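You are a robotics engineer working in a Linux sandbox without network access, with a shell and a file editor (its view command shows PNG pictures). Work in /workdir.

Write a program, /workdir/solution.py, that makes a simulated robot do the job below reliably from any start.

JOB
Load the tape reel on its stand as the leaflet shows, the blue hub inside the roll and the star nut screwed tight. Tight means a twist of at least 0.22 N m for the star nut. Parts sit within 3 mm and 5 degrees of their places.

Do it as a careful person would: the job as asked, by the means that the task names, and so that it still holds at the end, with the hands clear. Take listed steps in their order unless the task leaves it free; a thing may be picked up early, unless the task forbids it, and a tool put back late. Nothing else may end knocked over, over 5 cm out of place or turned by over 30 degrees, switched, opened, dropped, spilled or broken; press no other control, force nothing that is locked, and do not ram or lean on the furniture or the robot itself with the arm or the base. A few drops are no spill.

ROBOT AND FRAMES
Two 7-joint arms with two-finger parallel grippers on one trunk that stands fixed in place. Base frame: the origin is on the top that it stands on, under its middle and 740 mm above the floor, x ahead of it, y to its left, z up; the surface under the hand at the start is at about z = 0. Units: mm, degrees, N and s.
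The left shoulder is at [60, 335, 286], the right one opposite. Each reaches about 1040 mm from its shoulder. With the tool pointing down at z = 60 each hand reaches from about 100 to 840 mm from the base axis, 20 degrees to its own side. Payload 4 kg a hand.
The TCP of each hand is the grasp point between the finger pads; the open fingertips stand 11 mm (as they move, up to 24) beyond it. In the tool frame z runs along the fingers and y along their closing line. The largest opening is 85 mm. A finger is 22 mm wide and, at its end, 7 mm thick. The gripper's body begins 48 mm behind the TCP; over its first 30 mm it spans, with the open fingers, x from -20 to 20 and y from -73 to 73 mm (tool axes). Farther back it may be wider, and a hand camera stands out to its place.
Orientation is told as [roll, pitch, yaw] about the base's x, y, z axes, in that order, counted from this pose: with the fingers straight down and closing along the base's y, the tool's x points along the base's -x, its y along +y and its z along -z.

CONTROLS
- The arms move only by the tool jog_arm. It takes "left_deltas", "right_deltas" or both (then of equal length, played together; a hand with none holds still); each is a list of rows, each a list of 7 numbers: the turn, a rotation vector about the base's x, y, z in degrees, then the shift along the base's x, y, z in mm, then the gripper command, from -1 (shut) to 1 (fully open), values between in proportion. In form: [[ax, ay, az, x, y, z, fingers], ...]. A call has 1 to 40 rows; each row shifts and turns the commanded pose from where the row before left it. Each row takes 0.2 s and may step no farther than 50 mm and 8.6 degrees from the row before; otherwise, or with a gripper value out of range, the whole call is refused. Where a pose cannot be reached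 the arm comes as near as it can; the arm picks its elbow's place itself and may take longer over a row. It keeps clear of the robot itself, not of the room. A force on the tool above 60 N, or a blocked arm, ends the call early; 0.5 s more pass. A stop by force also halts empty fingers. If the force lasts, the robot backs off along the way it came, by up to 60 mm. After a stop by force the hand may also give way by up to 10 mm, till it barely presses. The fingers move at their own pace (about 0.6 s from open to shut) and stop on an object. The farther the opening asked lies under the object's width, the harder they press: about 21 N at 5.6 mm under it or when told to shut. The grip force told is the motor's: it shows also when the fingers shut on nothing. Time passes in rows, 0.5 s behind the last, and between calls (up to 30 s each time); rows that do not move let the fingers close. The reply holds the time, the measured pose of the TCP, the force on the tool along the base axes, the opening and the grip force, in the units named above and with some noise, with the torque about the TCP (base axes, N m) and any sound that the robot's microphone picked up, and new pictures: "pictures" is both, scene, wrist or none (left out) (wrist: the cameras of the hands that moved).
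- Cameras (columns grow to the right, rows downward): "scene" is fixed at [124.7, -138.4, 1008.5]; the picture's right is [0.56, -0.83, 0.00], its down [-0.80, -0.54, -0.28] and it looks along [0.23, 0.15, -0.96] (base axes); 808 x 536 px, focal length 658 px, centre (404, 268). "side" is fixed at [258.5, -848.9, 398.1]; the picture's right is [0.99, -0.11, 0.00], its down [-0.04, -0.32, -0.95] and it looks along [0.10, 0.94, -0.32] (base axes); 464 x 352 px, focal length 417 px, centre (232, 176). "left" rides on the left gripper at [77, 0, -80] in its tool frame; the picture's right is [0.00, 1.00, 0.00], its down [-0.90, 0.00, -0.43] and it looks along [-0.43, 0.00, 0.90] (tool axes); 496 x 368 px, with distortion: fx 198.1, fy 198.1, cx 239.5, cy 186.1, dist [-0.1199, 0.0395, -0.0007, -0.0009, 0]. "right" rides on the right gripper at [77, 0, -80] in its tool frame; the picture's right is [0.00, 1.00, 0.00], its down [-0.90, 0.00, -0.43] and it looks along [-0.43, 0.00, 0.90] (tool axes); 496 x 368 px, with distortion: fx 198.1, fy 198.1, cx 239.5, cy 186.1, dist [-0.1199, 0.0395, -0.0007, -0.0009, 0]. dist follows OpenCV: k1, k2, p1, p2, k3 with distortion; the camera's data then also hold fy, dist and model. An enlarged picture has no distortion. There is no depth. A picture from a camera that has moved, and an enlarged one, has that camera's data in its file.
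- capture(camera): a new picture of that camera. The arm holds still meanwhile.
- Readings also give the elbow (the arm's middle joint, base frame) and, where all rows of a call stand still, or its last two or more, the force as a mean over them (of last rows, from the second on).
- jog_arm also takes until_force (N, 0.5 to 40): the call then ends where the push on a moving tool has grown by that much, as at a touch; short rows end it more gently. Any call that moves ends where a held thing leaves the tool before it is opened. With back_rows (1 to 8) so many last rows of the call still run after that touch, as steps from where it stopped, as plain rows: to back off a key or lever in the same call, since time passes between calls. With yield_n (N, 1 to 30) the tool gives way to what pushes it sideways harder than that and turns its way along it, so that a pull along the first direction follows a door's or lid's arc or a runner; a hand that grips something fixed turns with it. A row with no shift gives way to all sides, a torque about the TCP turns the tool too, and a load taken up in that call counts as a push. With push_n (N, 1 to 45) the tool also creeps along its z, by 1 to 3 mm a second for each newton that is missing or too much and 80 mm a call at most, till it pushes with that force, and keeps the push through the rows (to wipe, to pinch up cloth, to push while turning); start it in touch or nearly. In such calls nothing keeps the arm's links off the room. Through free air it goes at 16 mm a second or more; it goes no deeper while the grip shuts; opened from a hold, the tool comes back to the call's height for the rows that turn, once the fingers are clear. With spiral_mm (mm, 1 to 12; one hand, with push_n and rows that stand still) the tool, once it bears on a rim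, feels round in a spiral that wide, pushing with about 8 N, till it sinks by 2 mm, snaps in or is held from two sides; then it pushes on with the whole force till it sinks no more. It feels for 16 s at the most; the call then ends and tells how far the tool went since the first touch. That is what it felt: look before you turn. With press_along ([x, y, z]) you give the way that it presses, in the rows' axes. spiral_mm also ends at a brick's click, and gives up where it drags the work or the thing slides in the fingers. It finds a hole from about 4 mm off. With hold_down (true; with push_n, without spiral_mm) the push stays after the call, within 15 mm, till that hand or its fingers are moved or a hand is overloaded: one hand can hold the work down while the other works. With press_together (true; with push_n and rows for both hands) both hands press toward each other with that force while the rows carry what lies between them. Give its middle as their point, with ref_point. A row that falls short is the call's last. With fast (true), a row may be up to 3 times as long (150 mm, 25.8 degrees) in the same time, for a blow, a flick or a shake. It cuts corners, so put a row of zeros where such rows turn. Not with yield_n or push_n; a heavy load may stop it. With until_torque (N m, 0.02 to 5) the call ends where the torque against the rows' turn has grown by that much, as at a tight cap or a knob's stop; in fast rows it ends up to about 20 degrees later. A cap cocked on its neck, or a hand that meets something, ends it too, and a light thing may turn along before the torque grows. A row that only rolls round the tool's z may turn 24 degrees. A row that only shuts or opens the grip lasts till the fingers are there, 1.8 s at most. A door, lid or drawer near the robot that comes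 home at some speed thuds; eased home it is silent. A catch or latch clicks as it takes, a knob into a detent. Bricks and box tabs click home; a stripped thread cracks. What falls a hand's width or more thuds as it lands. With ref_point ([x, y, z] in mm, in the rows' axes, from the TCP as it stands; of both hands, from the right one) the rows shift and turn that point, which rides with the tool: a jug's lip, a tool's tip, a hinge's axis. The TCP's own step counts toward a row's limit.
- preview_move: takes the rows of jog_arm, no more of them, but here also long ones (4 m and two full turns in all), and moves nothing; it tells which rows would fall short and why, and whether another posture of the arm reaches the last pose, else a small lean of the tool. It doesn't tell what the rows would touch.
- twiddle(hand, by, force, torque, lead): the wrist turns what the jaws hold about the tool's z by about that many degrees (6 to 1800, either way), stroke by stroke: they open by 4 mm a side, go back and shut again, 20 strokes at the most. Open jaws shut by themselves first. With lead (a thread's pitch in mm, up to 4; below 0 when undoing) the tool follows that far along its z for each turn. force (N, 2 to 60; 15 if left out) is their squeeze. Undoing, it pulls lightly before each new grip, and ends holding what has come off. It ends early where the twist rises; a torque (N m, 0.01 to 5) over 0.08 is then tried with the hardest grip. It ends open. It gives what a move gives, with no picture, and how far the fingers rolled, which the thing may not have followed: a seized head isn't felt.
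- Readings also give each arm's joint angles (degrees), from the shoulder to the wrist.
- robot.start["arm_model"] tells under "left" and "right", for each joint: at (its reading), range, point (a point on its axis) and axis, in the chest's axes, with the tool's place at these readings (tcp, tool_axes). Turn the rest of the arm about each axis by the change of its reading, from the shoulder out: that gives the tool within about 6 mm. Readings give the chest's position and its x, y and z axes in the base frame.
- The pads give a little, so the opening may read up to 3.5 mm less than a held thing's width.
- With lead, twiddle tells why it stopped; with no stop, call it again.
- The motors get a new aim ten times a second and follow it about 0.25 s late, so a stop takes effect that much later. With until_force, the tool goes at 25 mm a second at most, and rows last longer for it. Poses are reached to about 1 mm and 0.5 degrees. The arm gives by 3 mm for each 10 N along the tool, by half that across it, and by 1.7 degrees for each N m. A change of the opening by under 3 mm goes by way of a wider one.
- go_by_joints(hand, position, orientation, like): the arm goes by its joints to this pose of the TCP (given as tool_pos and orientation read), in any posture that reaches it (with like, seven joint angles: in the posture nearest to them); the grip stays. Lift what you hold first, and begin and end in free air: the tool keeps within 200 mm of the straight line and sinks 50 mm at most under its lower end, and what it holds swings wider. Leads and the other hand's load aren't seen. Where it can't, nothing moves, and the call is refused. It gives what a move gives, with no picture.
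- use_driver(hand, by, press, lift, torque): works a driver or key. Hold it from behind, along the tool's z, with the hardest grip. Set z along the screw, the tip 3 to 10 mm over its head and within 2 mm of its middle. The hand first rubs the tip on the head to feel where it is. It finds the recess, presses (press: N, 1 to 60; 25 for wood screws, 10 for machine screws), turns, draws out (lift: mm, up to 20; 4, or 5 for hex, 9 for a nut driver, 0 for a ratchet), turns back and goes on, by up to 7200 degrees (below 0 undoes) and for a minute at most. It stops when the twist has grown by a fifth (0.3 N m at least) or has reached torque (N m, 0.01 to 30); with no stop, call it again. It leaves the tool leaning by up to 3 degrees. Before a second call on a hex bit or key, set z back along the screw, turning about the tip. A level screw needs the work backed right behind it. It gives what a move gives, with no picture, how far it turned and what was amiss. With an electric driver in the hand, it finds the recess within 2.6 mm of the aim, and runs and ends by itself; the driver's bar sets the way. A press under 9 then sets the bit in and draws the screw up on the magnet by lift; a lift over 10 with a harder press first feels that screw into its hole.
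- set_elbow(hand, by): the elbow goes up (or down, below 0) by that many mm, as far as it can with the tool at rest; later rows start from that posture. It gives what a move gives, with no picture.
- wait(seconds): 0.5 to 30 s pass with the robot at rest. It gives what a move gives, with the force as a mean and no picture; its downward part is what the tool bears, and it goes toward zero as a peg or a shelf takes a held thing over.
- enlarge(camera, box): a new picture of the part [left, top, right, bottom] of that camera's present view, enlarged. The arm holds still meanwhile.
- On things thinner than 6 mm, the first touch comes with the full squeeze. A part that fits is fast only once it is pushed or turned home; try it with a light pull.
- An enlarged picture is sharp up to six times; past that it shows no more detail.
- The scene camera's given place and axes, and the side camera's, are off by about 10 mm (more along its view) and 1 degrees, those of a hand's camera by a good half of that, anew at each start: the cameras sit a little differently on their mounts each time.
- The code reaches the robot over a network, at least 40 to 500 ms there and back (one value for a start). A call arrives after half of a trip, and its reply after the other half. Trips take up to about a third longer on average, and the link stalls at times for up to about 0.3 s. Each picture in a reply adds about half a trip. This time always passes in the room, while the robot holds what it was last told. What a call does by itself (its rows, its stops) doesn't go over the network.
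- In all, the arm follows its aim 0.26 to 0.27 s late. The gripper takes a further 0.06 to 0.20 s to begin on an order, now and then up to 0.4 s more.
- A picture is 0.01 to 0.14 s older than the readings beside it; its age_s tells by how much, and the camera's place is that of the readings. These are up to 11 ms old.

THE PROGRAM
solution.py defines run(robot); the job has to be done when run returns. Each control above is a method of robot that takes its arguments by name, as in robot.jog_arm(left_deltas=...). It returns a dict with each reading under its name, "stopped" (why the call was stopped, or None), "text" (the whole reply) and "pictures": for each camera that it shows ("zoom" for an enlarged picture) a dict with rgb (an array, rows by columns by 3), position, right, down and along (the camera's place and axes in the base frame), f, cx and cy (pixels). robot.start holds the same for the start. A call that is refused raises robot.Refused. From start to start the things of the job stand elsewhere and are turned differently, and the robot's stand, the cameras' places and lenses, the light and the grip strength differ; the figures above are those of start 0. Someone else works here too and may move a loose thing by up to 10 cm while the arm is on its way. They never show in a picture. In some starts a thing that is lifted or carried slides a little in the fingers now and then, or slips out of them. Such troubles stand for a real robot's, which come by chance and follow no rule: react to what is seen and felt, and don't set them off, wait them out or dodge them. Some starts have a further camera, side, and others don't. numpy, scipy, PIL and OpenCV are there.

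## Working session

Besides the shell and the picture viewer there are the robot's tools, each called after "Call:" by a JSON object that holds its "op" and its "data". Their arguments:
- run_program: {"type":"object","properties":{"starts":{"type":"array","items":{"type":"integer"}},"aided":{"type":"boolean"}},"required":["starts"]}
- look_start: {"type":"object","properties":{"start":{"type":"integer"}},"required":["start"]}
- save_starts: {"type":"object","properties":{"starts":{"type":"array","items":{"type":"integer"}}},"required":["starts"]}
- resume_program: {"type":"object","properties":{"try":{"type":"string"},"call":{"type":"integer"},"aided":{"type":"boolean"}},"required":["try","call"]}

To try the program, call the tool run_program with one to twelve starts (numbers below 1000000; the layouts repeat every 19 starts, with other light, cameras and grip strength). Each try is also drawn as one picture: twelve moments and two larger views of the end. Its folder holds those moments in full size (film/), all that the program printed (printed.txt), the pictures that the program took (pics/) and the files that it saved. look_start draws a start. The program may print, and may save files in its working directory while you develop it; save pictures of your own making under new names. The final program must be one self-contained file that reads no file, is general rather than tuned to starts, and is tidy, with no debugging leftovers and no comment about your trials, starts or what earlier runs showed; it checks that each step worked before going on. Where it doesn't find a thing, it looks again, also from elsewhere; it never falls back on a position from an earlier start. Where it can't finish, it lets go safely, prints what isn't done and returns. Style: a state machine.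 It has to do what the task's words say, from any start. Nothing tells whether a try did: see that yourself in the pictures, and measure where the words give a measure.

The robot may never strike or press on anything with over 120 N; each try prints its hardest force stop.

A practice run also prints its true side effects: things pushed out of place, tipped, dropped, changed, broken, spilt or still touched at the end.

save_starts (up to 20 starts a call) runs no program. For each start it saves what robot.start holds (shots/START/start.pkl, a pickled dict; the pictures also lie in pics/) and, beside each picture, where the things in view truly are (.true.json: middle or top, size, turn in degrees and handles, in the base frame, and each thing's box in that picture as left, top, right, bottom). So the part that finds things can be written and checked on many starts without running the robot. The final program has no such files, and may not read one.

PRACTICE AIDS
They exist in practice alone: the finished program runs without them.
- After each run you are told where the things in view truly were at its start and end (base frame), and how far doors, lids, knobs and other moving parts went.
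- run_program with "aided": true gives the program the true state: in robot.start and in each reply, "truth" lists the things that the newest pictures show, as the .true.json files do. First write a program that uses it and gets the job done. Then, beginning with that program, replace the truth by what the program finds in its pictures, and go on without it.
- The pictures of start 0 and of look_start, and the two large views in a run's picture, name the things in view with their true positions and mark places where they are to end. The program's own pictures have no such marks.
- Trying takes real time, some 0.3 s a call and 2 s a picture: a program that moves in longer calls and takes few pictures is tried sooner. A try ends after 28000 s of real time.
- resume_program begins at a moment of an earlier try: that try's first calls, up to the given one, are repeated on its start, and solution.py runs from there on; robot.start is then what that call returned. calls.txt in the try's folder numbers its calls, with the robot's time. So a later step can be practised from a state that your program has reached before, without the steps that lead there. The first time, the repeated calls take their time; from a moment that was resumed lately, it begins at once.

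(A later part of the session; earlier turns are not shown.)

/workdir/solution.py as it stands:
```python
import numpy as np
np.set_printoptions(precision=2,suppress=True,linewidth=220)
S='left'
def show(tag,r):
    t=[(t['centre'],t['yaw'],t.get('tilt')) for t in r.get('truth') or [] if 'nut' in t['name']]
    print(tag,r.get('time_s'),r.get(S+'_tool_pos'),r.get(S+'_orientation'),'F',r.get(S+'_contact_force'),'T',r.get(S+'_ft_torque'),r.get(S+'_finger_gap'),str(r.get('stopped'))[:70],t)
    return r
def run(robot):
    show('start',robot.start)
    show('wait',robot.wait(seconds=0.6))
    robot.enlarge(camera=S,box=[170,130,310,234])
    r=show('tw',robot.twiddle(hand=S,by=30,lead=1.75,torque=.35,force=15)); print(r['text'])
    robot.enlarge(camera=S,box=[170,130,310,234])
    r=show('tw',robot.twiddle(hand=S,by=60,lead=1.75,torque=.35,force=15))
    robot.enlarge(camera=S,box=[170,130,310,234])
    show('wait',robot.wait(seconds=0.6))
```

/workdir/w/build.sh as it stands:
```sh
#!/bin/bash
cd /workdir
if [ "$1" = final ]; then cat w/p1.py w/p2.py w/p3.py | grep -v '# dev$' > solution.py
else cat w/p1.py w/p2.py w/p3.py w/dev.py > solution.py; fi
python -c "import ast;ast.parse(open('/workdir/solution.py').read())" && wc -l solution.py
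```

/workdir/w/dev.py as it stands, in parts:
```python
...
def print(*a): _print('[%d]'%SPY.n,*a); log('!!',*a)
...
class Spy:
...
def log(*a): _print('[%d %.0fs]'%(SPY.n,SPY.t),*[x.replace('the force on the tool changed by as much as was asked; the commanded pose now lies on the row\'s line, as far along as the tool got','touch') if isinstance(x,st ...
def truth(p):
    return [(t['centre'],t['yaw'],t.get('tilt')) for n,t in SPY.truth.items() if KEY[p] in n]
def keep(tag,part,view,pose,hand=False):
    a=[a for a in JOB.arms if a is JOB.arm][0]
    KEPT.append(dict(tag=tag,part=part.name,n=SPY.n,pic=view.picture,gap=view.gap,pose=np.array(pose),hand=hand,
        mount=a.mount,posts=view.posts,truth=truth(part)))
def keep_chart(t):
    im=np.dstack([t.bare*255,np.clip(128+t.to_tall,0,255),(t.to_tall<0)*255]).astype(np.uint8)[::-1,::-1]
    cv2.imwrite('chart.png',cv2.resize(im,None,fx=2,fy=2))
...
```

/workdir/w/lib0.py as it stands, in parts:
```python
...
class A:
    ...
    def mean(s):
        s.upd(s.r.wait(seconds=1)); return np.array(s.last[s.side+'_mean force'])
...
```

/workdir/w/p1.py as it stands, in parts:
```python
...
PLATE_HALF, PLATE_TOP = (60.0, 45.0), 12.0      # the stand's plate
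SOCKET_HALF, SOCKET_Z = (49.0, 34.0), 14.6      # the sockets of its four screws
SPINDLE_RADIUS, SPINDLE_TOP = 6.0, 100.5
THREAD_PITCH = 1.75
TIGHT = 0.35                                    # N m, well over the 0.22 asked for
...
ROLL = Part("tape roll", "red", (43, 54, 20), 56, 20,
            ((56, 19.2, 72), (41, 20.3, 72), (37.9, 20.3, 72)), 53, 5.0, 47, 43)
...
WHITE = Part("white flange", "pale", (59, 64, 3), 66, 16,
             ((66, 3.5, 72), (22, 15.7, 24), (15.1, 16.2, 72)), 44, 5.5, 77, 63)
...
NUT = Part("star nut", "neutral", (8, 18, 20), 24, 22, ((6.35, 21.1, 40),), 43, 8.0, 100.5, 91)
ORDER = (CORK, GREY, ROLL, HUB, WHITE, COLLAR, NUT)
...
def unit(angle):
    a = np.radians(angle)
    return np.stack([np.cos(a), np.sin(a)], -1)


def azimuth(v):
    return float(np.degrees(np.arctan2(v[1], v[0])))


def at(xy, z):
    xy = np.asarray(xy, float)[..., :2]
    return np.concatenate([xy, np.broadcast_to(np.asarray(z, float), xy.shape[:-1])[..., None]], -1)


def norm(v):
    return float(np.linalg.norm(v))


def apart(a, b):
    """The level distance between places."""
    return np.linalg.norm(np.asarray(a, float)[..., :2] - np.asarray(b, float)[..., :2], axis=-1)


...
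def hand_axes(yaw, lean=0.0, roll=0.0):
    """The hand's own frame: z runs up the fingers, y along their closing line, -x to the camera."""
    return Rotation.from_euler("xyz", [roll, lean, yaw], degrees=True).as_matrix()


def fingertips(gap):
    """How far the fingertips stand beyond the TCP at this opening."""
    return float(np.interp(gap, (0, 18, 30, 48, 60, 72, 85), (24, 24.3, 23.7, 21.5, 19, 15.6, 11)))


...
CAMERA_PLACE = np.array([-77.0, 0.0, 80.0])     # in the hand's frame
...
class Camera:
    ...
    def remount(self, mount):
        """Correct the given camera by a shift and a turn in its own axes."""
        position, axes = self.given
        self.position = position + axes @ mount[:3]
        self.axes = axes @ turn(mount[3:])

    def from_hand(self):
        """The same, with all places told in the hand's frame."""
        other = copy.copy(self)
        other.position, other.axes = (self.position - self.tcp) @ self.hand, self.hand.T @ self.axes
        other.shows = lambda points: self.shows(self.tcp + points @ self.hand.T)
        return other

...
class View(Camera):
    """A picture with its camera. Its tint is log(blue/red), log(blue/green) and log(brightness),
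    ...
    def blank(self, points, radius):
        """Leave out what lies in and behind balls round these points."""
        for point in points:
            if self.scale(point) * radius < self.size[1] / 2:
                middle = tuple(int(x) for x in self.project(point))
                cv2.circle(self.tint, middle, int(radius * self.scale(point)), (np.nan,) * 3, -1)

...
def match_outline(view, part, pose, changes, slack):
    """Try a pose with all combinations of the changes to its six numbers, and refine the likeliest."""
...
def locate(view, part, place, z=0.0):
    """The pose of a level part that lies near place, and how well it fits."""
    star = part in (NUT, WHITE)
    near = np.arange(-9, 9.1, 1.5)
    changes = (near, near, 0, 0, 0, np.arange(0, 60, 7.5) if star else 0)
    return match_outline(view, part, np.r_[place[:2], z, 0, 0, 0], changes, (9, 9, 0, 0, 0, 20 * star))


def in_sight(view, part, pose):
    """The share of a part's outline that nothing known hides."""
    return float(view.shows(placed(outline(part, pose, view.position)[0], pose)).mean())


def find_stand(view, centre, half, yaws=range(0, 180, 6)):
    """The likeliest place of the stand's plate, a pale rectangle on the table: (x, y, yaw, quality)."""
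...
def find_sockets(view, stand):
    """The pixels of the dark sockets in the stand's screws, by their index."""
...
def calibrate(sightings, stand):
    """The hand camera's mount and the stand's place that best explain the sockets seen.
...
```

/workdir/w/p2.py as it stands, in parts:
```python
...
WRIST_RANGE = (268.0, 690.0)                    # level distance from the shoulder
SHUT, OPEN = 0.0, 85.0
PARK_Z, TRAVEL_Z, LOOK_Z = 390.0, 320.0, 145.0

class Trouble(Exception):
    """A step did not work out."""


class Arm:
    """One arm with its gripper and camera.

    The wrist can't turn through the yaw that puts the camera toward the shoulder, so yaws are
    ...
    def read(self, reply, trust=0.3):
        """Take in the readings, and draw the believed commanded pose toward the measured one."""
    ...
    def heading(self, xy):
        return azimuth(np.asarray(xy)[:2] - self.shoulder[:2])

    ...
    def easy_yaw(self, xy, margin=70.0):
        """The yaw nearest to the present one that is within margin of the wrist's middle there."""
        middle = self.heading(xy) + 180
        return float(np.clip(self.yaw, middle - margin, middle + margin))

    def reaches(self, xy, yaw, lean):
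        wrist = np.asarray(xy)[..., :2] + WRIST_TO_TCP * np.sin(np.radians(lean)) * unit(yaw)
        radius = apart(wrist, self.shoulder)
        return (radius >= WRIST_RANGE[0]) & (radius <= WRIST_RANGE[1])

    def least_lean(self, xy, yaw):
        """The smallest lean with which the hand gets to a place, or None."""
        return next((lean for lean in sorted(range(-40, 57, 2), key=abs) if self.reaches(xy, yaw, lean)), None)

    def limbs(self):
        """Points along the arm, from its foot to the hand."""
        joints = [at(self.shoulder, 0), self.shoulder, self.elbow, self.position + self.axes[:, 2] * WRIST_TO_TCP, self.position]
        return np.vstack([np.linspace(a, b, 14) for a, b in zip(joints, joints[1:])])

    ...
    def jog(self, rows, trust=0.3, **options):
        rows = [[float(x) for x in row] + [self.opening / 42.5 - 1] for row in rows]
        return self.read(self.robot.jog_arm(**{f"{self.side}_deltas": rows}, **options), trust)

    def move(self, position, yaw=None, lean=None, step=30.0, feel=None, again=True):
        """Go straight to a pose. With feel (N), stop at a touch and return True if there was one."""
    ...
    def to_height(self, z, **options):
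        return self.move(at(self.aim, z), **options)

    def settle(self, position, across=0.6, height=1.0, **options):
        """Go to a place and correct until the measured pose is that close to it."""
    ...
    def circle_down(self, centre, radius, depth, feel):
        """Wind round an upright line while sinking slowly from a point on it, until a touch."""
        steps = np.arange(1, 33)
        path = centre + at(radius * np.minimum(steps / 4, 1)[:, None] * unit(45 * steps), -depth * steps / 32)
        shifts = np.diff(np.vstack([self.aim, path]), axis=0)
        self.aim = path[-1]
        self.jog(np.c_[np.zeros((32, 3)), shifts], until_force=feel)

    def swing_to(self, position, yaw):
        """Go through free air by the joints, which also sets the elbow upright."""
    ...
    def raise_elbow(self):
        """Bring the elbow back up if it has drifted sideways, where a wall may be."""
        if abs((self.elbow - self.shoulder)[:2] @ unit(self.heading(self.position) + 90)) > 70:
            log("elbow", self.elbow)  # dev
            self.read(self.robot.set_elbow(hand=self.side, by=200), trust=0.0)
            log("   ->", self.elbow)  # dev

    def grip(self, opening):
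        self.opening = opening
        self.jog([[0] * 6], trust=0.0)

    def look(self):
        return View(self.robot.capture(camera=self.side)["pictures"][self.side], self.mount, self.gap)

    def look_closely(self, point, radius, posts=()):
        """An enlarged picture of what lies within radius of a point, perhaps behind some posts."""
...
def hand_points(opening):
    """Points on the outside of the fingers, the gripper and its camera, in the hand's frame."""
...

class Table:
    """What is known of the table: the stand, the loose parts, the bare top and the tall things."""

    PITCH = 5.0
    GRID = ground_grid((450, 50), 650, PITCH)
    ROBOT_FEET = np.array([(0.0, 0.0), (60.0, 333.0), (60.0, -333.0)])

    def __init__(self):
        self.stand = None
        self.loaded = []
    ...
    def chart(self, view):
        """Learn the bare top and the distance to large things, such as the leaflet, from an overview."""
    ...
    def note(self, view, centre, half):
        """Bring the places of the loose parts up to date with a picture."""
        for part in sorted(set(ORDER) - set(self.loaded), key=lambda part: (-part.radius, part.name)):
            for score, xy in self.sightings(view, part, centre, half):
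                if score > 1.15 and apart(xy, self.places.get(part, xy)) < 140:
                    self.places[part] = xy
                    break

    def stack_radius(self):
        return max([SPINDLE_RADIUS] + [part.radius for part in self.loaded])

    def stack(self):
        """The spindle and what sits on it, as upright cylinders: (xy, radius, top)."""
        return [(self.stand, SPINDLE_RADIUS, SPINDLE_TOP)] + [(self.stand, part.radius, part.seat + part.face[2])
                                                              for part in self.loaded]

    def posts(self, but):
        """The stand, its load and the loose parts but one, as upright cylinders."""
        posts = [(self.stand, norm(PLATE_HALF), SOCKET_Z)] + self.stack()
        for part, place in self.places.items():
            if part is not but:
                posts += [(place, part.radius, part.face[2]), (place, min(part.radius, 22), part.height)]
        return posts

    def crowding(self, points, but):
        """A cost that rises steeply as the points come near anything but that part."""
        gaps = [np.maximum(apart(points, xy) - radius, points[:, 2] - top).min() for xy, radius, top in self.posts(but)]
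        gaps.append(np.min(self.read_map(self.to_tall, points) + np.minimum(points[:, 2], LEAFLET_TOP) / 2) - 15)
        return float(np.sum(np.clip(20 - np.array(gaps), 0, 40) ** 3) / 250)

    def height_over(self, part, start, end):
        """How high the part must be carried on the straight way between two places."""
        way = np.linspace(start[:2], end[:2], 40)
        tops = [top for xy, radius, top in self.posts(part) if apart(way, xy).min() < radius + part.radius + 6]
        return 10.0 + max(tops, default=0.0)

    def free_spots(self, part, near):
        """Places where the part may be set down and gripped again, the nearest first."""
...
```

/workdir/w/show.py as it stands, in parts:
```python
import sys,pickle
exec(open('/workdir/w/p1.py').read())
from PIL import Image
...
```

```bash
cd /workdir; python - <<'E'
s=open('w/p2.py').read()
s=s.replace('''class Trouble(Exception):
    """A step did not work out."""
''','''class Trouble(Exception):
    """A step did not work out; resume is the state to go on with, where that is plain."""

    def __init__(self, text, resume=None):
        super().__init__(text)
        self.resume = resume
''')
s=s.replace('''        gaps = [np.maximum(apart(points, xy) - radius, points[:, 2] - top).min() for xy, radius, top in self.posts(but)]
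''','''        gaps = [clearance(points, post) for post in self.posts(but)]
''')
s=s.replace('''class Table:
''','''def clearance(points, post):
    xy, radius, top = post
    return np.maximum(apart(points, xy) - radius, points[:, 2] - top).min()


class Table:
''')
open('w/p2.py','w').write(s)
E
cat > w/p3.py <<'E'


# ---------------------------------------------------------------------- the job

CARRY_OVER = SPINDLE_TOP + 9                    # height of a part's underside over the stand
SEAT_TOLERANCE = 3.5
PROBES = np.array([(0, 0), (0, 0), (2, 0), (-2, 0), (0, 1.5), (0, -1.5)])    # along the hand's x and y
STROKE = 120.0                                  # a turn that leaves the nut's lobes lying as before
SIGHT_LINE = np.linspace(CAMERA_PLACE, (0, 0, -20), 8)


class State(Enum):
    SURVEY = auto()
    FIND = auto()
    GRASP = auto()
    SET_DOWN = auto()
    CARRY = auto()
    THREAD = auto()
    SEAT = auto()
    SCREW = auto()
    VERIFY = auto()
    RECOVER = auto()
    FINISH = auto()
    DONE = auto()


class Job:
    """The state machine: each state is a method that returns the next state."""

    SETBACKS_PER_PART = 12

    def __init__(self, robot):
        self.robot = robot
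        self.arms = [Arm(robot, "left"), Arm(robot, "right")]
        self.arm = None                 # the arm at work; the other one is parked
        self.table = Table()
        self.scene_shift = np.zeros(3)  # from the fixed camera's given place to its true one
        self.pose = None                # of the present part, where it lies
        self.hold = None                # of the present part in the hand's frame, while it is held
        self.tight = False
        self.setbacks = 0

    @property
    def part(self):
        return ORDER[len(self.table.loaded)]

    def run(self):
        state = State.SURVEY
        while state is not State.DONE:
            if self.setbacks > self.SETBACKS_PER_PART:
                state = State.FINISH
            log("==", state.name, ORDER[min(len(self.table.loaded), 6)].name)  # dev
            try:
                state = getattr(self, state.name.lower())()
            except (Trouble, self.robot.Refused) as trouble:
                print(f"{state.name.lower()}: {trouble}")
                self.setbacks += 1
                state = State.DONE if state is State.FINISH else getattr(trouble, "resume", None) or State.RECOVER
        missing = [part.name for part in ORDER if part not in self.table.loaded]
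        print("Not done: " + ", ".join(missing) if missing else "The reel is loaded and the star nut is tight.")

    # ---- arms

    def other(self, arm):
        return self.arms[arm is self.arms[0]]

    def parking(self, arm):
        y = 0.0 if self.table.stand is None else self.table.stand[1]
        return np.array([255, arm.sign * max(320, arm.sign * y + 265), PARK_Z])

    def park(self, arm):
        place = self.parking(arm)
        if norm(arm.position - place) > 10:
            if arm is self.arm:
                self.over_stand(TRAVEL_Z)
            arm.to_height(PARK_Z)
            arm.swing_to(place, arm.heading(place) + 180)
        if arm is self.arm:
            self.arm = None

    def use(self, arm):
        if arm is not self.arm:
            if self.arm:
                self.park(self.arm)
            self.arm = arm
            self.over_stand(TRAVEL_Z)

    def over_stand(self, z, yaw=None):
        """Bring the empty hand upright over the stand."""
        arm, stand = self.arm, self.table.stand
        if arm.aim[2] < LOOK_Z - 5:
            arm.to_height(LOOK_Z)
        if arm.aim[2] < z and apart(arm.aim, stand) > 60:
            arm.move(at(stand, arm.aim[2]), arm.easy_yaw(stand), 0.0)
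        arm.move(at(stand, z), arm.easy_yaw(stand) if yaw is None else yaw, 0.0)
        arm.raise_elbow()

    def plan(self, pose, arms):
        """The arm, yaw and lean with which the hand best gets at the present part."""
        part, table, choices = self.part, self.table, []
        points = hand_points(self.approach_opening())
        for arm in arms:
            middle = arm.heading(pose) + 180
            first = middle - 120 + ((pose[5] - middle) % 60 if part is NUT else 0)
            for yaw in np.arange(first, middle + 121, 60 if part is NUT else 5):
                lean = arm.least_lean(pose, yaw)
                if lean is not None:
                    place, axes = self.grip_place(pose, yaw, lean), hand_axes(yaw, lean)
                    blind = min(clearance(place + SIGHT_LINE @ axes.T, post) for post in table.stack()) < 12
                    cost = (table.crowding(place + points @ axes.T, part) + 0.6 * abs(lean) + abs(yaw - middle) / 40
                            + 6 * blind + 3 * (arm is not self.arm)
                            + 100 * (apart(pose, self.parking(self.other(arm))) < 260))
                    choices.append((cost, arm, yaw, float(lean)))
        if not choices:
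            raise Trouble(f"the {part.name} is out of reach")
        log("plan", [x.side if isinstance(x, Arm) else round(float(x), 1) for x in min(choices, key=lambda c: c[0])])  # dev
        return min(choices, key=lambda choice: choice[0])[1:]

    def approach_opening(self):
        return self.part.width + (-17 if self.part is ROLL else 17)

    def grip_place(self, pose, yaw, lean):
        """The TCP for gripping the present part; leaning fingers meet it near their lower corner."""
        axes, tips = hand_axes(yaw, lean), fingertips(self.part.width)
        along = 0.0 if self.part is ROLL else np.clip(lean / 25, -1, 1) * 8
        corner = axes @ (11 * np.sign(lean), 0, -tips)
        return at(pose[:2] - (axes @ (along, 0, -tips))[:2], pose[2] + self.part.tip - corner[2])

    def look_at_part(self, place, margin=14.0):
        """A close picture of the present part, whose underside is at or near place."""
        return self.arm.look_closely(place[:3] + (0, 0, self.part.height / 2), self.part.radius + margin, self.table.stack())

    def locate_again(self, pose, least):
        """The present part's pose from where the hand is now, or None if it no longer lies near pose."""
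        view = self.look_at_part(pose)
        if in_sight(view, self.part, pose) < 0.4:
            log("hidden", in_sight(view, self.part, pose))  # dev
            return pose
        pose, share = locate(view, self.part, pose, pose[2])
        log("again", pose, round(share, 2), truth(self.part))  # dev
        keep("low", self.part, view, pose)  # dev
        return pose if share > least else None

    # ---- the held part

    def held_place(self):
        return self.arm.position + self.arm.axes @ self.hold[:3]

    def tcp_for(self, xy, z, yaw=None):
        """The TCP that puts the held part, level, at a place."""
        return at(xy, z) - hand_axes(self.arm.yaw if yaw is None else yaw, -self.hold[4]) @ self.hold[:3]

    def bring(self, xy, z, yaw=None, **options):
        touched = self.arm.move(self.tcp_for(xy, z, yaw), yaw, -self.hold[4], **options)
        if not self.fingers_hold():
            raise Trouble(f"the {self.part.name} is no longer between the fingers")
        return touched

    def fingers_hold(self):
        return abs(self.arm.gap - self.part.width) < 6.5

    def measure_hold(self):
        """See how the part lies in the fingers now: it may have sunk between them, or also turned."""
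        part, view = self.part, self.look_at_part(self.held_place(), 16).from_hand()
        sinks = np.arange(-14, 5, 1.0)
        sunk, sunk_share = match_outline(view, part, self.hold, (0, 0, sinks, 0, 0, 0), (0, 1, 5, 0, 0, 0))
        changes = (np.arange(-14, 15, 2), 0, sinks[::3], 0, np.arange(-30, 31, 6), 0)
        turned, share = match_outline(view, part, self.hold, changes, (8, 1, 6, 1, 15, 5 * (part in (NUT, WHITE))))
        log("hold sunk", sunk - self.hold, round(sunk_share, 2), "turned", turned - self.hold, round(share, 2), truth(part), self.held_place())  # dev
        keep("hold", part, view, sunk, True)  # dev
        if max(share, sunk_share) < 0.55:
            raise Trouble(f"the {part.name} isn't seen in the fingers")
        self.hold = sunk if sunk_share > share - 0.15 else turned

    def lift_off(self):
        """Draw the held part gently up from the spindle, if it is on it."""
        here = self.held_place()
        if apart(here, self.arm.spindle) < 20 and here[2] < CARRY_OVER - 2:
            self.arm.to_height(self.arm.aim[2] + CARRY_OVER - here[2], step=4, feel=15)
            if self.held_place()[2] < SPINDLE_TOP + 2:
                self.let_go()
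                raise Trouble(f"the {self.part.name} sticks on the spindle", State.VERIFY)

    def carry_low(self, xy):
        """Take the held part to a place, no higher than the things on the way ask for."""
        here, stand = self.held_place(), self.table.stand
        short = self.table.stack_radius() + self.part.radius + 8 - apart(here, stand)
        if short > 0 and here[2] < 8:
            self.bring(here, here[2] + 4)
            here = at(here[:2] + short * unit(azimuth(here[:2] - stand[:2])), here[2] + 4)
            self.bring(here, here[2], step=5, feel=5)
        if apart(here, xy) > 20:
            z = max(self.table.height_over(self.part, here, xy), here[2])
            self.bring(here, z)
            self.bring(xy, z)

    def lower_to(self, xy, z, feel=3.0):
        """Lower the held part, at last slowly, till it bears on something: its height then, or None."""
        touched = self.held_place()[2] > z + 6 and self.bring(xy, z + 4, step=4, feel=feel + 1.5)
        return self.held_place()[2] if touched or self.bring(xy, z - 5, step=0.8, feel=feel) else None

    def let_go(self):
        self.arm.grip(self.approach_opening())
        self.hold = None
        if self.arm.to_height(self.arm.aim[2] + 25, step=5, feel=8):
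            raise Trouble("the fingers caught on something")
        self.arm.to_height(max(LOOK_Z, self.arm.aim[2]))
        self.arm.grip(OPEN)

    def first_stroke_yaw(self):
        return self.arm.heading(self.arm.spindle) + 180 + STROKE / 2

    def start_thread(self):
        """Turn the nut on without letting go of it, and tell by a light pull whether the thread took."""
        arm, start = self.arm, self.arm.yaw
        log("engage", self.held_place() - at(arm.spindle, 0), arm.force, arm.torque)  # dev
        arm.jog([[0, 0, -STROKE / 15, 0, 0, 0]] * 15, trust=1.0, push_n=4, until_torque=0.25)
        log("turned", arm.stopped, self.held_place() - at(arm.spindle, 0), arm.force, arm.torque, arm.yaw - start, truth(NUT))  # dev
        if arm.stopped:
            arm.move(arm.aim, start + 10)
            return False
        held = arm.to_height(arm.aim[2] + 6, step=0.5, feel=8)
        log("pulled", held, self.held_place() - at(arm.spindle, 0), arm.force, arm.torque, truth(NUT))  # dev
        return held and self.fingers_hold()

    # ---- states

    def survey(self):
        """Find the stand, set both hand cameras right by its screws, and chart the table."""
        def stand_in(view):
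            stand = find_stand(view, (450, 50), 330)
            return stand if stand[3] > 0.68 else None

        table = self.table
        if table.stand is None:
            table.stand = stand_in(View(self.robot.start["pictures"]["scene"]))
        views = self.overview()
        seen = stand_in(views[0])
        for view in views:
            table.stand = stand_in(view) if table.stand is None else table.stand
        if table.stand is None:
            raise Trouble("the stand isn't seen")
        for arm, view in zip(self.arms[::-1], views[:0:-1]):
            if arm.spindle is None:
                self.use(arm)
                self.calibrate_camera()
            view.remount(arm.mount)
        if seen is not None:
            self.scene_shift = self.scene_shift + at(table.stand[:2] - seen[:2], 0)
            views[0].position = views[0].given[0] + self.scene_shift
        table.chart(views[0])
        for view in views:
            table.note(view, table.stand, 520)
            log("places", {p.name[:6]: [int(v) for v in x] for p, x in table.places.items()})  # dev
        keep_chart(table)  # dev
        return State.FIND

    def overview(self):
        """Park both hands and take the pictures of the fixed camera and of each hand."""
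        for arm in sorted(self.arms, key=lambda arm: arm is not self.arm):
            self.park(arm)
        scene = View(self.robot.capture(camera="scene")["pictures"]["scene"])
        scene.position = scene.position + self.scene_shift
        for arm in self.arms:
            scene.blank(arm.limbs(), 62)
        return [scene] + [arm.look() for arm in self.arms]

    def calibrate_camera(self):
        arm, stand = self.arm, self.table.stand
        middle = stand[2] + 90 * round((arm.heading(stand) + 180 - stand[2]) / 90)
        sightings, biases = [], []
        for z, swing in ((250, -90), (LOOK_Z, -90), (75, -90), (75, 0), (75, 90)):
            arm.move(at(stand, z), middle + swing, 0.0)
            view = arm.look_closely(at(stand, SOCKET_Z), 85 if sightings else 125)
            seen = find_stand(view, stand, 60, stand[2] + np.arange(-6, 7, 3))
            if not sightings:
                if seen[3] < 0.6:
                    self.table.stand = self.arm = None
                    raise Trouble(f"the {arm.side} camera doesn't see the stand")
                stand = seen
            sightings.append((view, find_sockets(view, seen)))
            biases.append(view.tcp - arm.position)
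        arm.move(at(stand, LOOK_Z + 30), middle + 45)
        if sum(len(sockets) for _, sockets in sightings) >= 14:
            mount, fitted, misfit = calibrate(sightings, stand)
            log("calibrated", arm.side, mount, fitted, round(misfit, 2), np.mean(biases, 0), np.std(biases, 0))  # dev
            if misfit < 0.4:
                bias = np.mean(biases, 0)
                arm.mount, arm.spindle, self.table.stand = mount, fitted[:2], fitted
                arm.bias, arm.aim, arm.position = arm.bias + bias, arm.aim + bias, arm.position + bias
                return
        raise Trouble(f"the {arm.side} camera doesn't make out the stand's screws")

    def lookouts(self):
        """Pictures of the whole table: from over the stand, from the parked hands and the fixed camera."""
        first = self.arm or self.arms[0]
        for arm in (first, self.other(first)):
            for swing in (0, -100, 100):
                self.use(arm)
                self.over_stand(TRAVEL_Z, arm.heading(self.table.stand) + 180 + swing)
                yield arm.look()
            if arm is first:
                yield from self.overview()

    def leads(self):
        """Places where the present part may lie, the likeliest first."""
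        table, part, doubtful = self.table, self.part, []
        if part in table.places:
            yield table.places[part]
            table.places.pop(part, None)
        for view in self.lookouts():
            for score, xy in list(table.sightings(view, part, table.stand, 520))[:2]:
                log("lead", score, xy)  # dev
                if score > 1.0:
                    yield xy
                else:
                    doubtful.append((score, xy))
        for _, xy in sorted(doubtful, key=lambda lead: -lead[0])[:4]:
            yield xy

    def find(self):
        """Look for the present part until a close picture shows it."""
        part, table = self.part, self.table
        for lead in self.leads():
            for _ in range(2):
                arm, yaw, lean = self.plan(np.r_[lead[:2], np.zeros(4)], self.arms)
                self.use(arm)
                arm.move(at(lead, LOOK_Z), yaw, lean)
                view = arm.look()
                view.posts = table.stack()
                table.note(view, lead, 190)
                places = [xy for score, xy in table.sightings(view, part, lead, 150) if score > 1.0]
                if not places or apart(places[0], lead) < 35:
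                    break
                lead = places[0]
            for place in places[:2] or [lead]:
                view = self.look_at_part(at(place, 0), 0.15 * part.radius + 14)
                self.pose, share = locate(view, part, place)
                log("found", self.pose, round(share, 2), truth(part))  # dev
                keep("find", part, view, self.pose)  # dev
                if share > (0.72 if places else 0.85):
                    table.places[part] = self.pose[:2]
                    return State.GRASP
        self.setbacks += 3
        raise Trouble(f"the {part.name} isn't seen anywhere")

    def grasp(self):
        """Come down on the part, looking once more on the way, and grip it."""
        part = self.part
        arm, yaw, lean = self.plan(self.pose, [self.arm])
        arm.opening = self.approach_opening()
        place = self.grip_place(self.pose, yaw, lean)
        arm.move(at(place, max(LOOK_Z, place[2] + 50)), yaw, lean)
        arm.raise_elbow()
        arm.to_height(min(arm.aim[2], place[2] + 75))
        if arm.move(place + (0, 0, part.height - part.tip + 14), step=5, feel=5):
            raise Trouble(f"the hand met something over the {part.name}")
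        pose = self.locate_again(self.pose, 0.65)
        if pose is None or (part is NUT and abs((pose[5] - self.pose[5] + 30) % 60 - 30) > 8):
            raise Trouble(f"the {part.name} is no longer where it was")
        place = self.grip_place(pose, yaw, lean)
        arm.move(at(place, arm.aim[2]))
        if arm.move(place + (0, 0, 3), step=4, feel=4) or arm.settle(place, 0.8, 0.8, step=1.5, feel=4):
            if arm.position[2] > place[2] + 1:
                raise Trouble(f"the fingers met something at the {part.name}")
        arm.grip(part.width if part is ROLL else SHUT)
        pose = self.locate_again(pose, 0.55) if self.fingers_hold() else None
        if pose is None:
            raise Trouble(f"the fingers didn't get the {part.name}")
        self.hold = np.r_[(pose[:3] - arm.position) @ arm.axes, 0, -lean, pose[5] - yaw]
        log("grip", self.hold, arm.gap)  # dev
        return State.SET_DOWN if abs(lean) > (0 if part is NUT else 12) else State.CARRY

    def set_down(self):
        """Put the held part on a free spot where an upright hand can grip it."""
        part, arm, table = self.part, self.arm, self.table
        self.setbacks += 1
        self.lift_off()
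        spots = table.free_spots(part, self.held_place())
        radius = apart(spots, arm.shoulder)
        spots = spots[(radius > WRIST_RANGE[0] + 20) & (radius < WRIST_RANGE[1] - 20)
                      & arm.reaches(spots, arm.yaw, -self.hold[4]) & (apart(spots, self.parking(self.other(arm))) > 270)]
        if not len(spots):
            raise Trouble(f"there is no free spot for the {part.name}")
        log("spot", spots[0])  # dev
        self.carry_low(spots[0])
        height = self.lower_to(spots[0], 0)
        log("set down at", height)  # dev
        if height is not None and height > 4:
            self.measure_hold()
            if self.held_place()[2] > 5:
                table.bare[apart(table.GRID, spots[0]) < part.radius + 15] = False
                raise Trouble(f"the {part.name} met something on its way down")
        table.places[part] = spots[0]
        self.let_go()
        return State.FIND

    def carry(self):
        """Take the part beside the stand, lift it and bring it over the spindle."""
        part, arm = self.part, self.arm
        self.lift_off()
        here, beside = self.held_place(), norm(PLATE_HALF) + part.radius + 10
        if here[2] < SOCKET_Z:
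            self.carry_low(arm.spindle + min(apart(here, arm.spindle), beside) * unit(azimuth(here[:2] - arm.spindle)))
        self.bring(self.held_place(), CARRY_OVER)
        self.bring(arm.spindle, CARRY_OVER, self.first_stroke_yaw() if part is NUT else arm.easy_yaw(arm.spindle, 90))
        return State.THREAD

    def thread(self):
        """Get the part onto what guides it, by sight and by feel."""
        part, arm = self.part, self.arm
        yaw = arm.yaw
        for probe in PROBES:
            self.measure_hold()
            if part is NUT and (abs(self.hold[4]) > 4 or norm(self.hold[:2]) > 2.5):
                raise Trouble("the star nut has turned in the fingers")
            xy = arm.spindle + arm.axes[:2, :2] @ probe
            xy = xy + nudge()  # dev
            above = max(self.held_place()[2], part.entry + 4)
            if apart(self.held_place(), xy) > 3 or self.held_place()[2] < above or abs(arm.yaw - yaw) > 5:
                self.bring(self.held_place(), above)
                self.bring(xy, above, yaw)
            if above > part.entry + 12:
                self.bring(xy, part.entry + 8, step=5, feel=4)
            self.bring(xy, part.entry + 4, step=3, feel=4)
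            if apart(self.held_place(), xy) > 0.7:
                arm.settle(self.tcp_for(xy, part.entry + 4), 0.7, 2.0, step=2, feel=4)
            log("at entry", self.held_place() - at(arm.spindle, part.entry))  # dev
            touched = self.bring(xy, part.entry - 6, step=0.8, feel=3)
            if part is NUT:
                if touched and self.start_thread():
                    self.let_go()
                    return State.VERIFY
            else:
                if touched and self.held_place()[2] > part.entry - 2.5:
                    log("mouth", self.held_place() - at(arm.spindle, part.entry))  # dev
                    arm.circle_down(self.tcp_for(xy, self.held_place()[2]), 1.3, 4.5, feel=7)
                    log("circled", arm.stopped, self.held_place() - at(arm.spindle, part.entry), arm.force)  # dev
                    touched = self.bring(self.held_place(), part.entry - 6, step=0.8, feel=4)
                if not touched or self.held_place()[2] < part.entry - 2.5:
                    return State.SEAT
            arm.to_height(arm.aim[2] + max(part.entry + 5 - self.held_place()[2], 3), step=2, feel=15)
        raise Trouble(f"the {part.name} doesn't go onto the spindle")

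    def seat(self):
        """Slide the part down, giving way to the spindle, and let go once it bears at the right height."""
        part, arm = self.part, self.arm
        xy = (arm.spindle + self.held_place()[:2]) / 2
        for attempt, feel in enumerate((3.5, 4, 5, 6, 7, 8, 10, 12)):
            if not (arm.stopped and self.held_place()[2] < part.seat + 1) and self.lower_to(xy, part.seat, feel) is None:
                raise Trouble(f"the {part.name} met nothing at its seat")
            log("bears at", self.held_place() - at(arm.spindle, 0), arm.force, arm.torque)  # dev
            if self.held_place()[2] > part.seat + SEAT_TOLERANCE and (attempt % 2 or self.held_place()[2] < part.seat + 14):
                self.measure_hold()
            here = self.held_place()
            if abs(here[2] - part.seat) < SEAT_TOLERANCE:
                self.let_go()
                return State.VERIFY
            if norm(arm.force[:2]) > 1.5:
                xy = here[:2] + 0.15 * arm.force[:2]
            else:
                arm.circle_down(self.tcp_for(here, here[2] + 1), 1.0, 4.5, feel=feel + 3)
                xy = self.held_place()[:2]
        raise Trouble(f"the {part.name} doesn't go down to its seat")

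    def screw(self):
        """Run the nut down, stroke by stroke in the middle of the wrist's range, and try its twist."""
        arm = self.arm
        start = self.first_stroke_yaw()
        start += (self.pose[5] - start + 30) % 60 - 30
        place = self.grip_place(at(arm.spindle, NUT.seat + 1), start, 0.0)
        arm.opening = self.approach_opening() + 4
        arm.move(place + (0, 0, 35), start, 0.0)
        if arm.settle(place, step=4, feel=5):
            raise Trouble("the fingers met something at the star nut")
        for _ in range(22):
            arm.raise_elbow()
            reply = arm.read(self.robot.twiddle(hand=arm.side, by=STROKE, lead=THREAD_PITCH, torque=TIGHT, force=15), trust=1.0)
            log("twiddle", reply["stopped"], arm.position, round(arm.yaw - start), arm.gap, reply["fingers rolled"], reply["strokes"], truth(NUT))  # dev
            if arm.stopped:
                break
            arm.move(place, start)
        arm.grip(SHUT)
        if self.fingers_hold():
            arm.jog([[0, 0, -0.5, 0, 0, 0]] * 30, trust=1.0, until_torque=TIGHT - 0.05)
            log("twist", arm.torque, arm.stopped, arm.gap, arm.yaw)  # dev
            self.tight = bool(arm.stopped) and self.fingers_hold()
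        self.let_go()
        if not self.tight:
            raise Trouble("the star nut isn't tight", State.VERIFY)
        return State.VERIFY

    def verify(self):
        """See whether the part sits level, in the middle and at its height, and what to do if not."""
        part, arm = self.part, self.arm
        seat = np.r_[arm.spindle, part.seat, 0, 0, 0]
        self.over_stand(part.seat + 115, arm.yaw)
        if part is not NUT or self.tight:
            view = self.look_at_part(seat)
            self.pose, share = locate(view, part, seat, part.seat)
            log("verify", self.pose - seat, round(share, 2), truth(part))  # dev
            keep("verify", part, view, self.pose)  # dev
            if share > 0.6 and apart(self.pose, seat) < 1.8:
                self.table.loaded.append(part)
                self.table.places.pop(part, None)
                self.setbacks = 0
                return State.FINISH if part is NUT else State.FIND
            if share > 0.75 and part is ROLL:
                raise Trouble("the tape roll is off the middle", State.GRASP)
        self.tight = False
        self.over_stand(SPINDLE_TOP + 115, arm.yaw)
        view = self.look_at_part(at(seat, (part.seat + SPINDLE_TOP) / 2), 14 + (SPINDLE_TOP - part.seat) / 2)
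        self.pose, share = locate_on_spindle(view, part, seat)
        log("on spindle", self.pose - seat, round(share, 2), truth(part))  # dev
        keep("spindle", part, view, self.pose)  # dev
        if share < 0.7:
            raise Trouble(f"the {part.name} isn't on the spindle", State.FIND)
        if part is NUT:
            return State.SCREW
        raise Trouble(f"the {part.name} isn't down on its seat", State.GRASP)

    def recover(self):
        """After a trouble: set down what is still held, else free the hand; then start on the part anew."""
        if self.table.stand is None or any(arm.spindle is None for arm in self.arms):
            return State.SURVEY
        if self.arm is None:
            return State.FIND
        if self.hold is not None:
            if self.fingers_hold():
                return State.SET_DOWN
            self.table.places[self.part] = self.held_place()[:2]
            log("LOST at", self.held_place(), self.arm.gap)  # dev
        at_spindle = apart(self.arm.position, self.arm.spindle) < 25 and self.arm.position[2] < LOOK_Z + 25
        self.let_go()
        log("now", self.arm.look() and truth(self.part))  # dev
        return State.VERIFY if at_spindle else State.FIND

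    def finish(self):
        """Leave nothing in the hands, and take them clear."""
        if self.arm:
            if self.hold is not None and self.fingers_hold():
                self.arm.to_height(self.arm.aim[2] - self.held_place()[2] - 3, step=3, feel=4)
            if len(self.table.loaded) < len(ORDER):
                self.let_go()
            self.park(self.arm)
        return State.DONE


def run(robot):
    robot = Spy(robot)  # dev
    Job(robot).run()
E
python - <<'E'
s=open('/workdir/w/p1.py').read()
s=s.replace('''def in_sight(''','''def locate_on_spindle(view, part, seat):
    """The pose of a level part that is on the spindle at or over its seat, and how well it fits."""
    star = part in (NUT, WHITE)
    changes = (0, 0, np.arange(0, SPINDLE_TOP + 2 - part.seat, 1.5), 0, 0, np.arange(0, 60, 7.5) if star else 0)
    return match_outline(view, part, seat, changes, (0.3, 0.3, 5, 0, 0, 20 * star))


def in_sight(''')
open('/workdir/w/p1.py','w').write(s)
s=open('/workdir/w/dev.py').read()
s+='''
def nudge(): return np.zeros(2)
'''
open('/workdir/w/dev.py','w').write(s)
E
cat > w/x_nut.py <<'E'

# experiment: the nut alone, with aim errors
def _survey_then_nut():
    old=Job.survey
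    def survey(s):
        st=old(s); s.table.loaded=list(ORDER[:6]); s.table.stack=lambda:[(s.table.stand,6,100.5)]; s.table.stack_radius=lambda:6
        return st
    Job.survey=survey
_survey_then_nut()
OFF=[np.zeros(2)]
def nudge(): return OFF[0]
def _screw(s): raise SystemExit
_st=Job.start_thread
TRIALS=[(0,0),(1,0),(0,1.5),(-2,0),(0,-2.5),(3,0),(0,0),(-.7,.7)]
def start_thread(s):
    arm=s.arm; y0=arm.yaw
    ok=_st(s); arm.look(); log('TRIAL',OFF[0],ok,truth(NUT))
    if ok:
        arm.move(arm.aim,y0+20,step=4); 
        t=arm.to_height(arm.aim[2]+8,step=.5,feel=8); log('undone',t,s.held_place())
        if t: arm.move(arm.aim,y0+60,step=4); t=arm.to_height(arm.aim[2]+8,step=.5,feel=8); log('undone',t,s.held_place())
    TRIALS.pop(0)
    if not TRIALS:
        s.setbacks=99; raise Trouble('end')
    OFF[0]=np.array(TRIALS[0],float)
    return False
Job.start_thread=start_thread
PROBES=np.zeros((12,2))
E
w/build.sh; cat w/x_nut.py >> solution.py
```

```text
1329 solution.py
```

Call:
{"op": "run_program", "data": {"starts": [10,13,9,3], "aided": true}}

```text
start 10: the program ran to its end; ended at 458 s after 152 calls; force stops 0; side effects: none; picture: runs/019_start10/film.png
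truly, at the start (base frame, mm): cork brake ring middle [511.0, -98.0, 5.0], turned 98.0 degrees; grey flange middle [713.0, 148.0, 8.0], turned -120.0 degrees; fresh tape roll middle [695.0, -48.0, 10.0], turned 180.0 degrees; blue core hub middle [551.0, 127.0, 17.0], turned 129.0 degrees; white flange middle [241.0, -60.0, 8.0], turned 21.0 degrees; thrust collar middle [398.0, 127.0, 6.0], turned 141.0 degrees; star nut middle [392.0, -25.0, 11.0], turned -24.0 degrees; leaflet middle [500.0, -320.0, 133.0], turned -177.0 degrees
truly, at the end (base frame, mm): cork brake ring middle [511.0, -98.0, 5.0], turned 98.0 degrees; grey flange middle [713.0, 148.0, 8.0], turned -120.0 degrees; fresh tape roll middle [695.0, -48.0, 10.0], turned 180.0 degrees; blue core hub middle [551.0, 127.0, 17.0], turned 129.0 degrees; white flange middle [241.0, -60.0, 8.0], turned 21.0 degrees; thrust collar middle [398.0, 127.0, 6.0], turned 141.0 degrees; star nut middle [540.0, 18.0, 101.0], turned 37.0 degrees; leaflet middle [500.0, -320.0, 133.0], turned -177.0 degrees
[102] thread: the left arm fell short of [539.  18. 141.]
[109] set_down: the star nut sticks on the spindle
[152] The reel is loaded and the star nut is tight.

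start 13: the program ran to its end; ended at 335 s after 168 calls; force stops 0; side effects: none; picture: runs/019_start13/film.png
truly, at the start (base frame, mm): cork brake ring middle [237.0, 26.0, 5.0], turned 84.0 degrees; grey flange middle [188.0, 293.0, 8.0], turned -89.0 degrees; fresh tape roll middle [408.0, 276.0, 10.0], turned 179.0 degrees; blue core hub middle [344.0, -51.0, 17.0], turned 88.0 degrees; white flange middle [300.0, -218.0, 8.0], turned -131.0 degrees; thrust collar middle [474.0, 90.0, 6.0], turned -161.0 degrees; star nut middle [191.0, 113.0, 11.0], turned -164.0 degrees; leaflet middle [643.0, 199.0, 133.0], turned -82.0 degrees
truly, at the end (base frame, mm): cork brake ring middle [237.0, 26.0, 5.0], turned 84.0 degrees; grey flange middle [188.0, 293.0, 8.0], turned -89.0 degrees; fresh tape roll middle [408.0, 276.0, 10.0], turned 179.0 degrees; blue core hub middle [344.0, -51.0, 17.0], turned 88.0 degrees; white flange middle [300.0, -218.0, 8.0], turned -131.0 degrees; thrust collar middle [474.0, 90.0, 6.0], turned -161.0 degrees; star nut middle [332.0, 90.0, 110.0], turned -81.0 degrees
[160] thread: end
[168] Not done: star nut

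start 9: the program ran to its end; ended at 288 s after 144 calls; force stops 0; side effects: none; picture: runs/019_start9/film.png
truly, at the start (base frame, mm): cork brake ring middle [185.0, 222.0, 5.0], turned 135.0 degrees; grey flange middle [271.0, 467.0, 8.0], turned -60.0 degrees; fresh tape roll middle [384.0, 297.0, 10.0], turned 94.0 degrees; blue core hub middle [400.0, 160.0, 17.0], turned -138.0 degrees; white flange middle [324.0, -286.0, 8.0], turned 34.0 degrees; thrust collar middle [377.0, -62.0, 6.0], turned -134.0 degrees; star nut middle [285.0, -12.0, 11.0], turned 147.0 degrees; leaflet middle [580.0, 67.0, 133.0], turned -89.0 degrees
truly, at the end (base frame, mm): cork brake ring middle [185.0, 222.0, 5.0], turned 135.0 degrees; grey flange middle [271.0, 467.0, 8.0], turned -60.0 degrees; fresh tape roll middle [384.0, 297.0, 10.0], turned 94.0 degrees; blue core hub middle [400.0, 160.0, 17.0], turned -138.0 degrees; white flange middle [324.0, -286.0, 8.0], turned 34.0 degrees; thrust collar middle [377.0, -62.0, 6.0], turned -134.0 degrees; star nut middle [282.0, 140.0, 110.0], turned -141.0 degrees
[136] thread: end
[144] Not done: star nut

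start 3: the program ran to its end; ended at 310 s after 147 calls; force stops 0; side effects: none; picture: runs/019_start3/film.png
truly, at the start (base frame, mm): cork brake ring middle [430.0, 130.0, 5.0], turned -133.0 degrees; grey flange middle [248.0, 307.0, 8.0], turned -81.0 degrees; fresh tape roll middle [448.0, 277.0, 10.0], turned -73.0 degrees; blue core hub middle [205.0, -13.0, 17.0], turned -1.0 degrees; white flange middle [296.0, -269.0, 8.0], turned -111.0 degrees; thrust collar middle [210.0, 133.0, 6.0], turned 38.0 degrees; star nut middle [469.0, -86.0, 11.0], turned 3.0 degrees; leaflet middle [659.0, 33.0, 133.0], turned -86.0 degrees
truly, at the end (base frame, mm): cork brake ring middle [430.0, 130.0, 5.0], turned -133.0 degrees; grey flange middle [248.0, 307.0, 8.0], turned -81.0 degrees; fresh tape roll middle [448.0, 277.0, 10.0], turned -73.0 degrees; blue core hub middle [205.0, -13.0, 17.0], turned -1.0 degrees; white flange middle [296.0, -269.0, 8.0], turned -111.0 degrees; thrust collar middle [210.0, 133.0, 6.0], turned 38.0 degrees; star nut middle [332.0, 90.0, 110.0], turned 139.0 degrees
[139] thread: end
[147] Not done: star nut
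```

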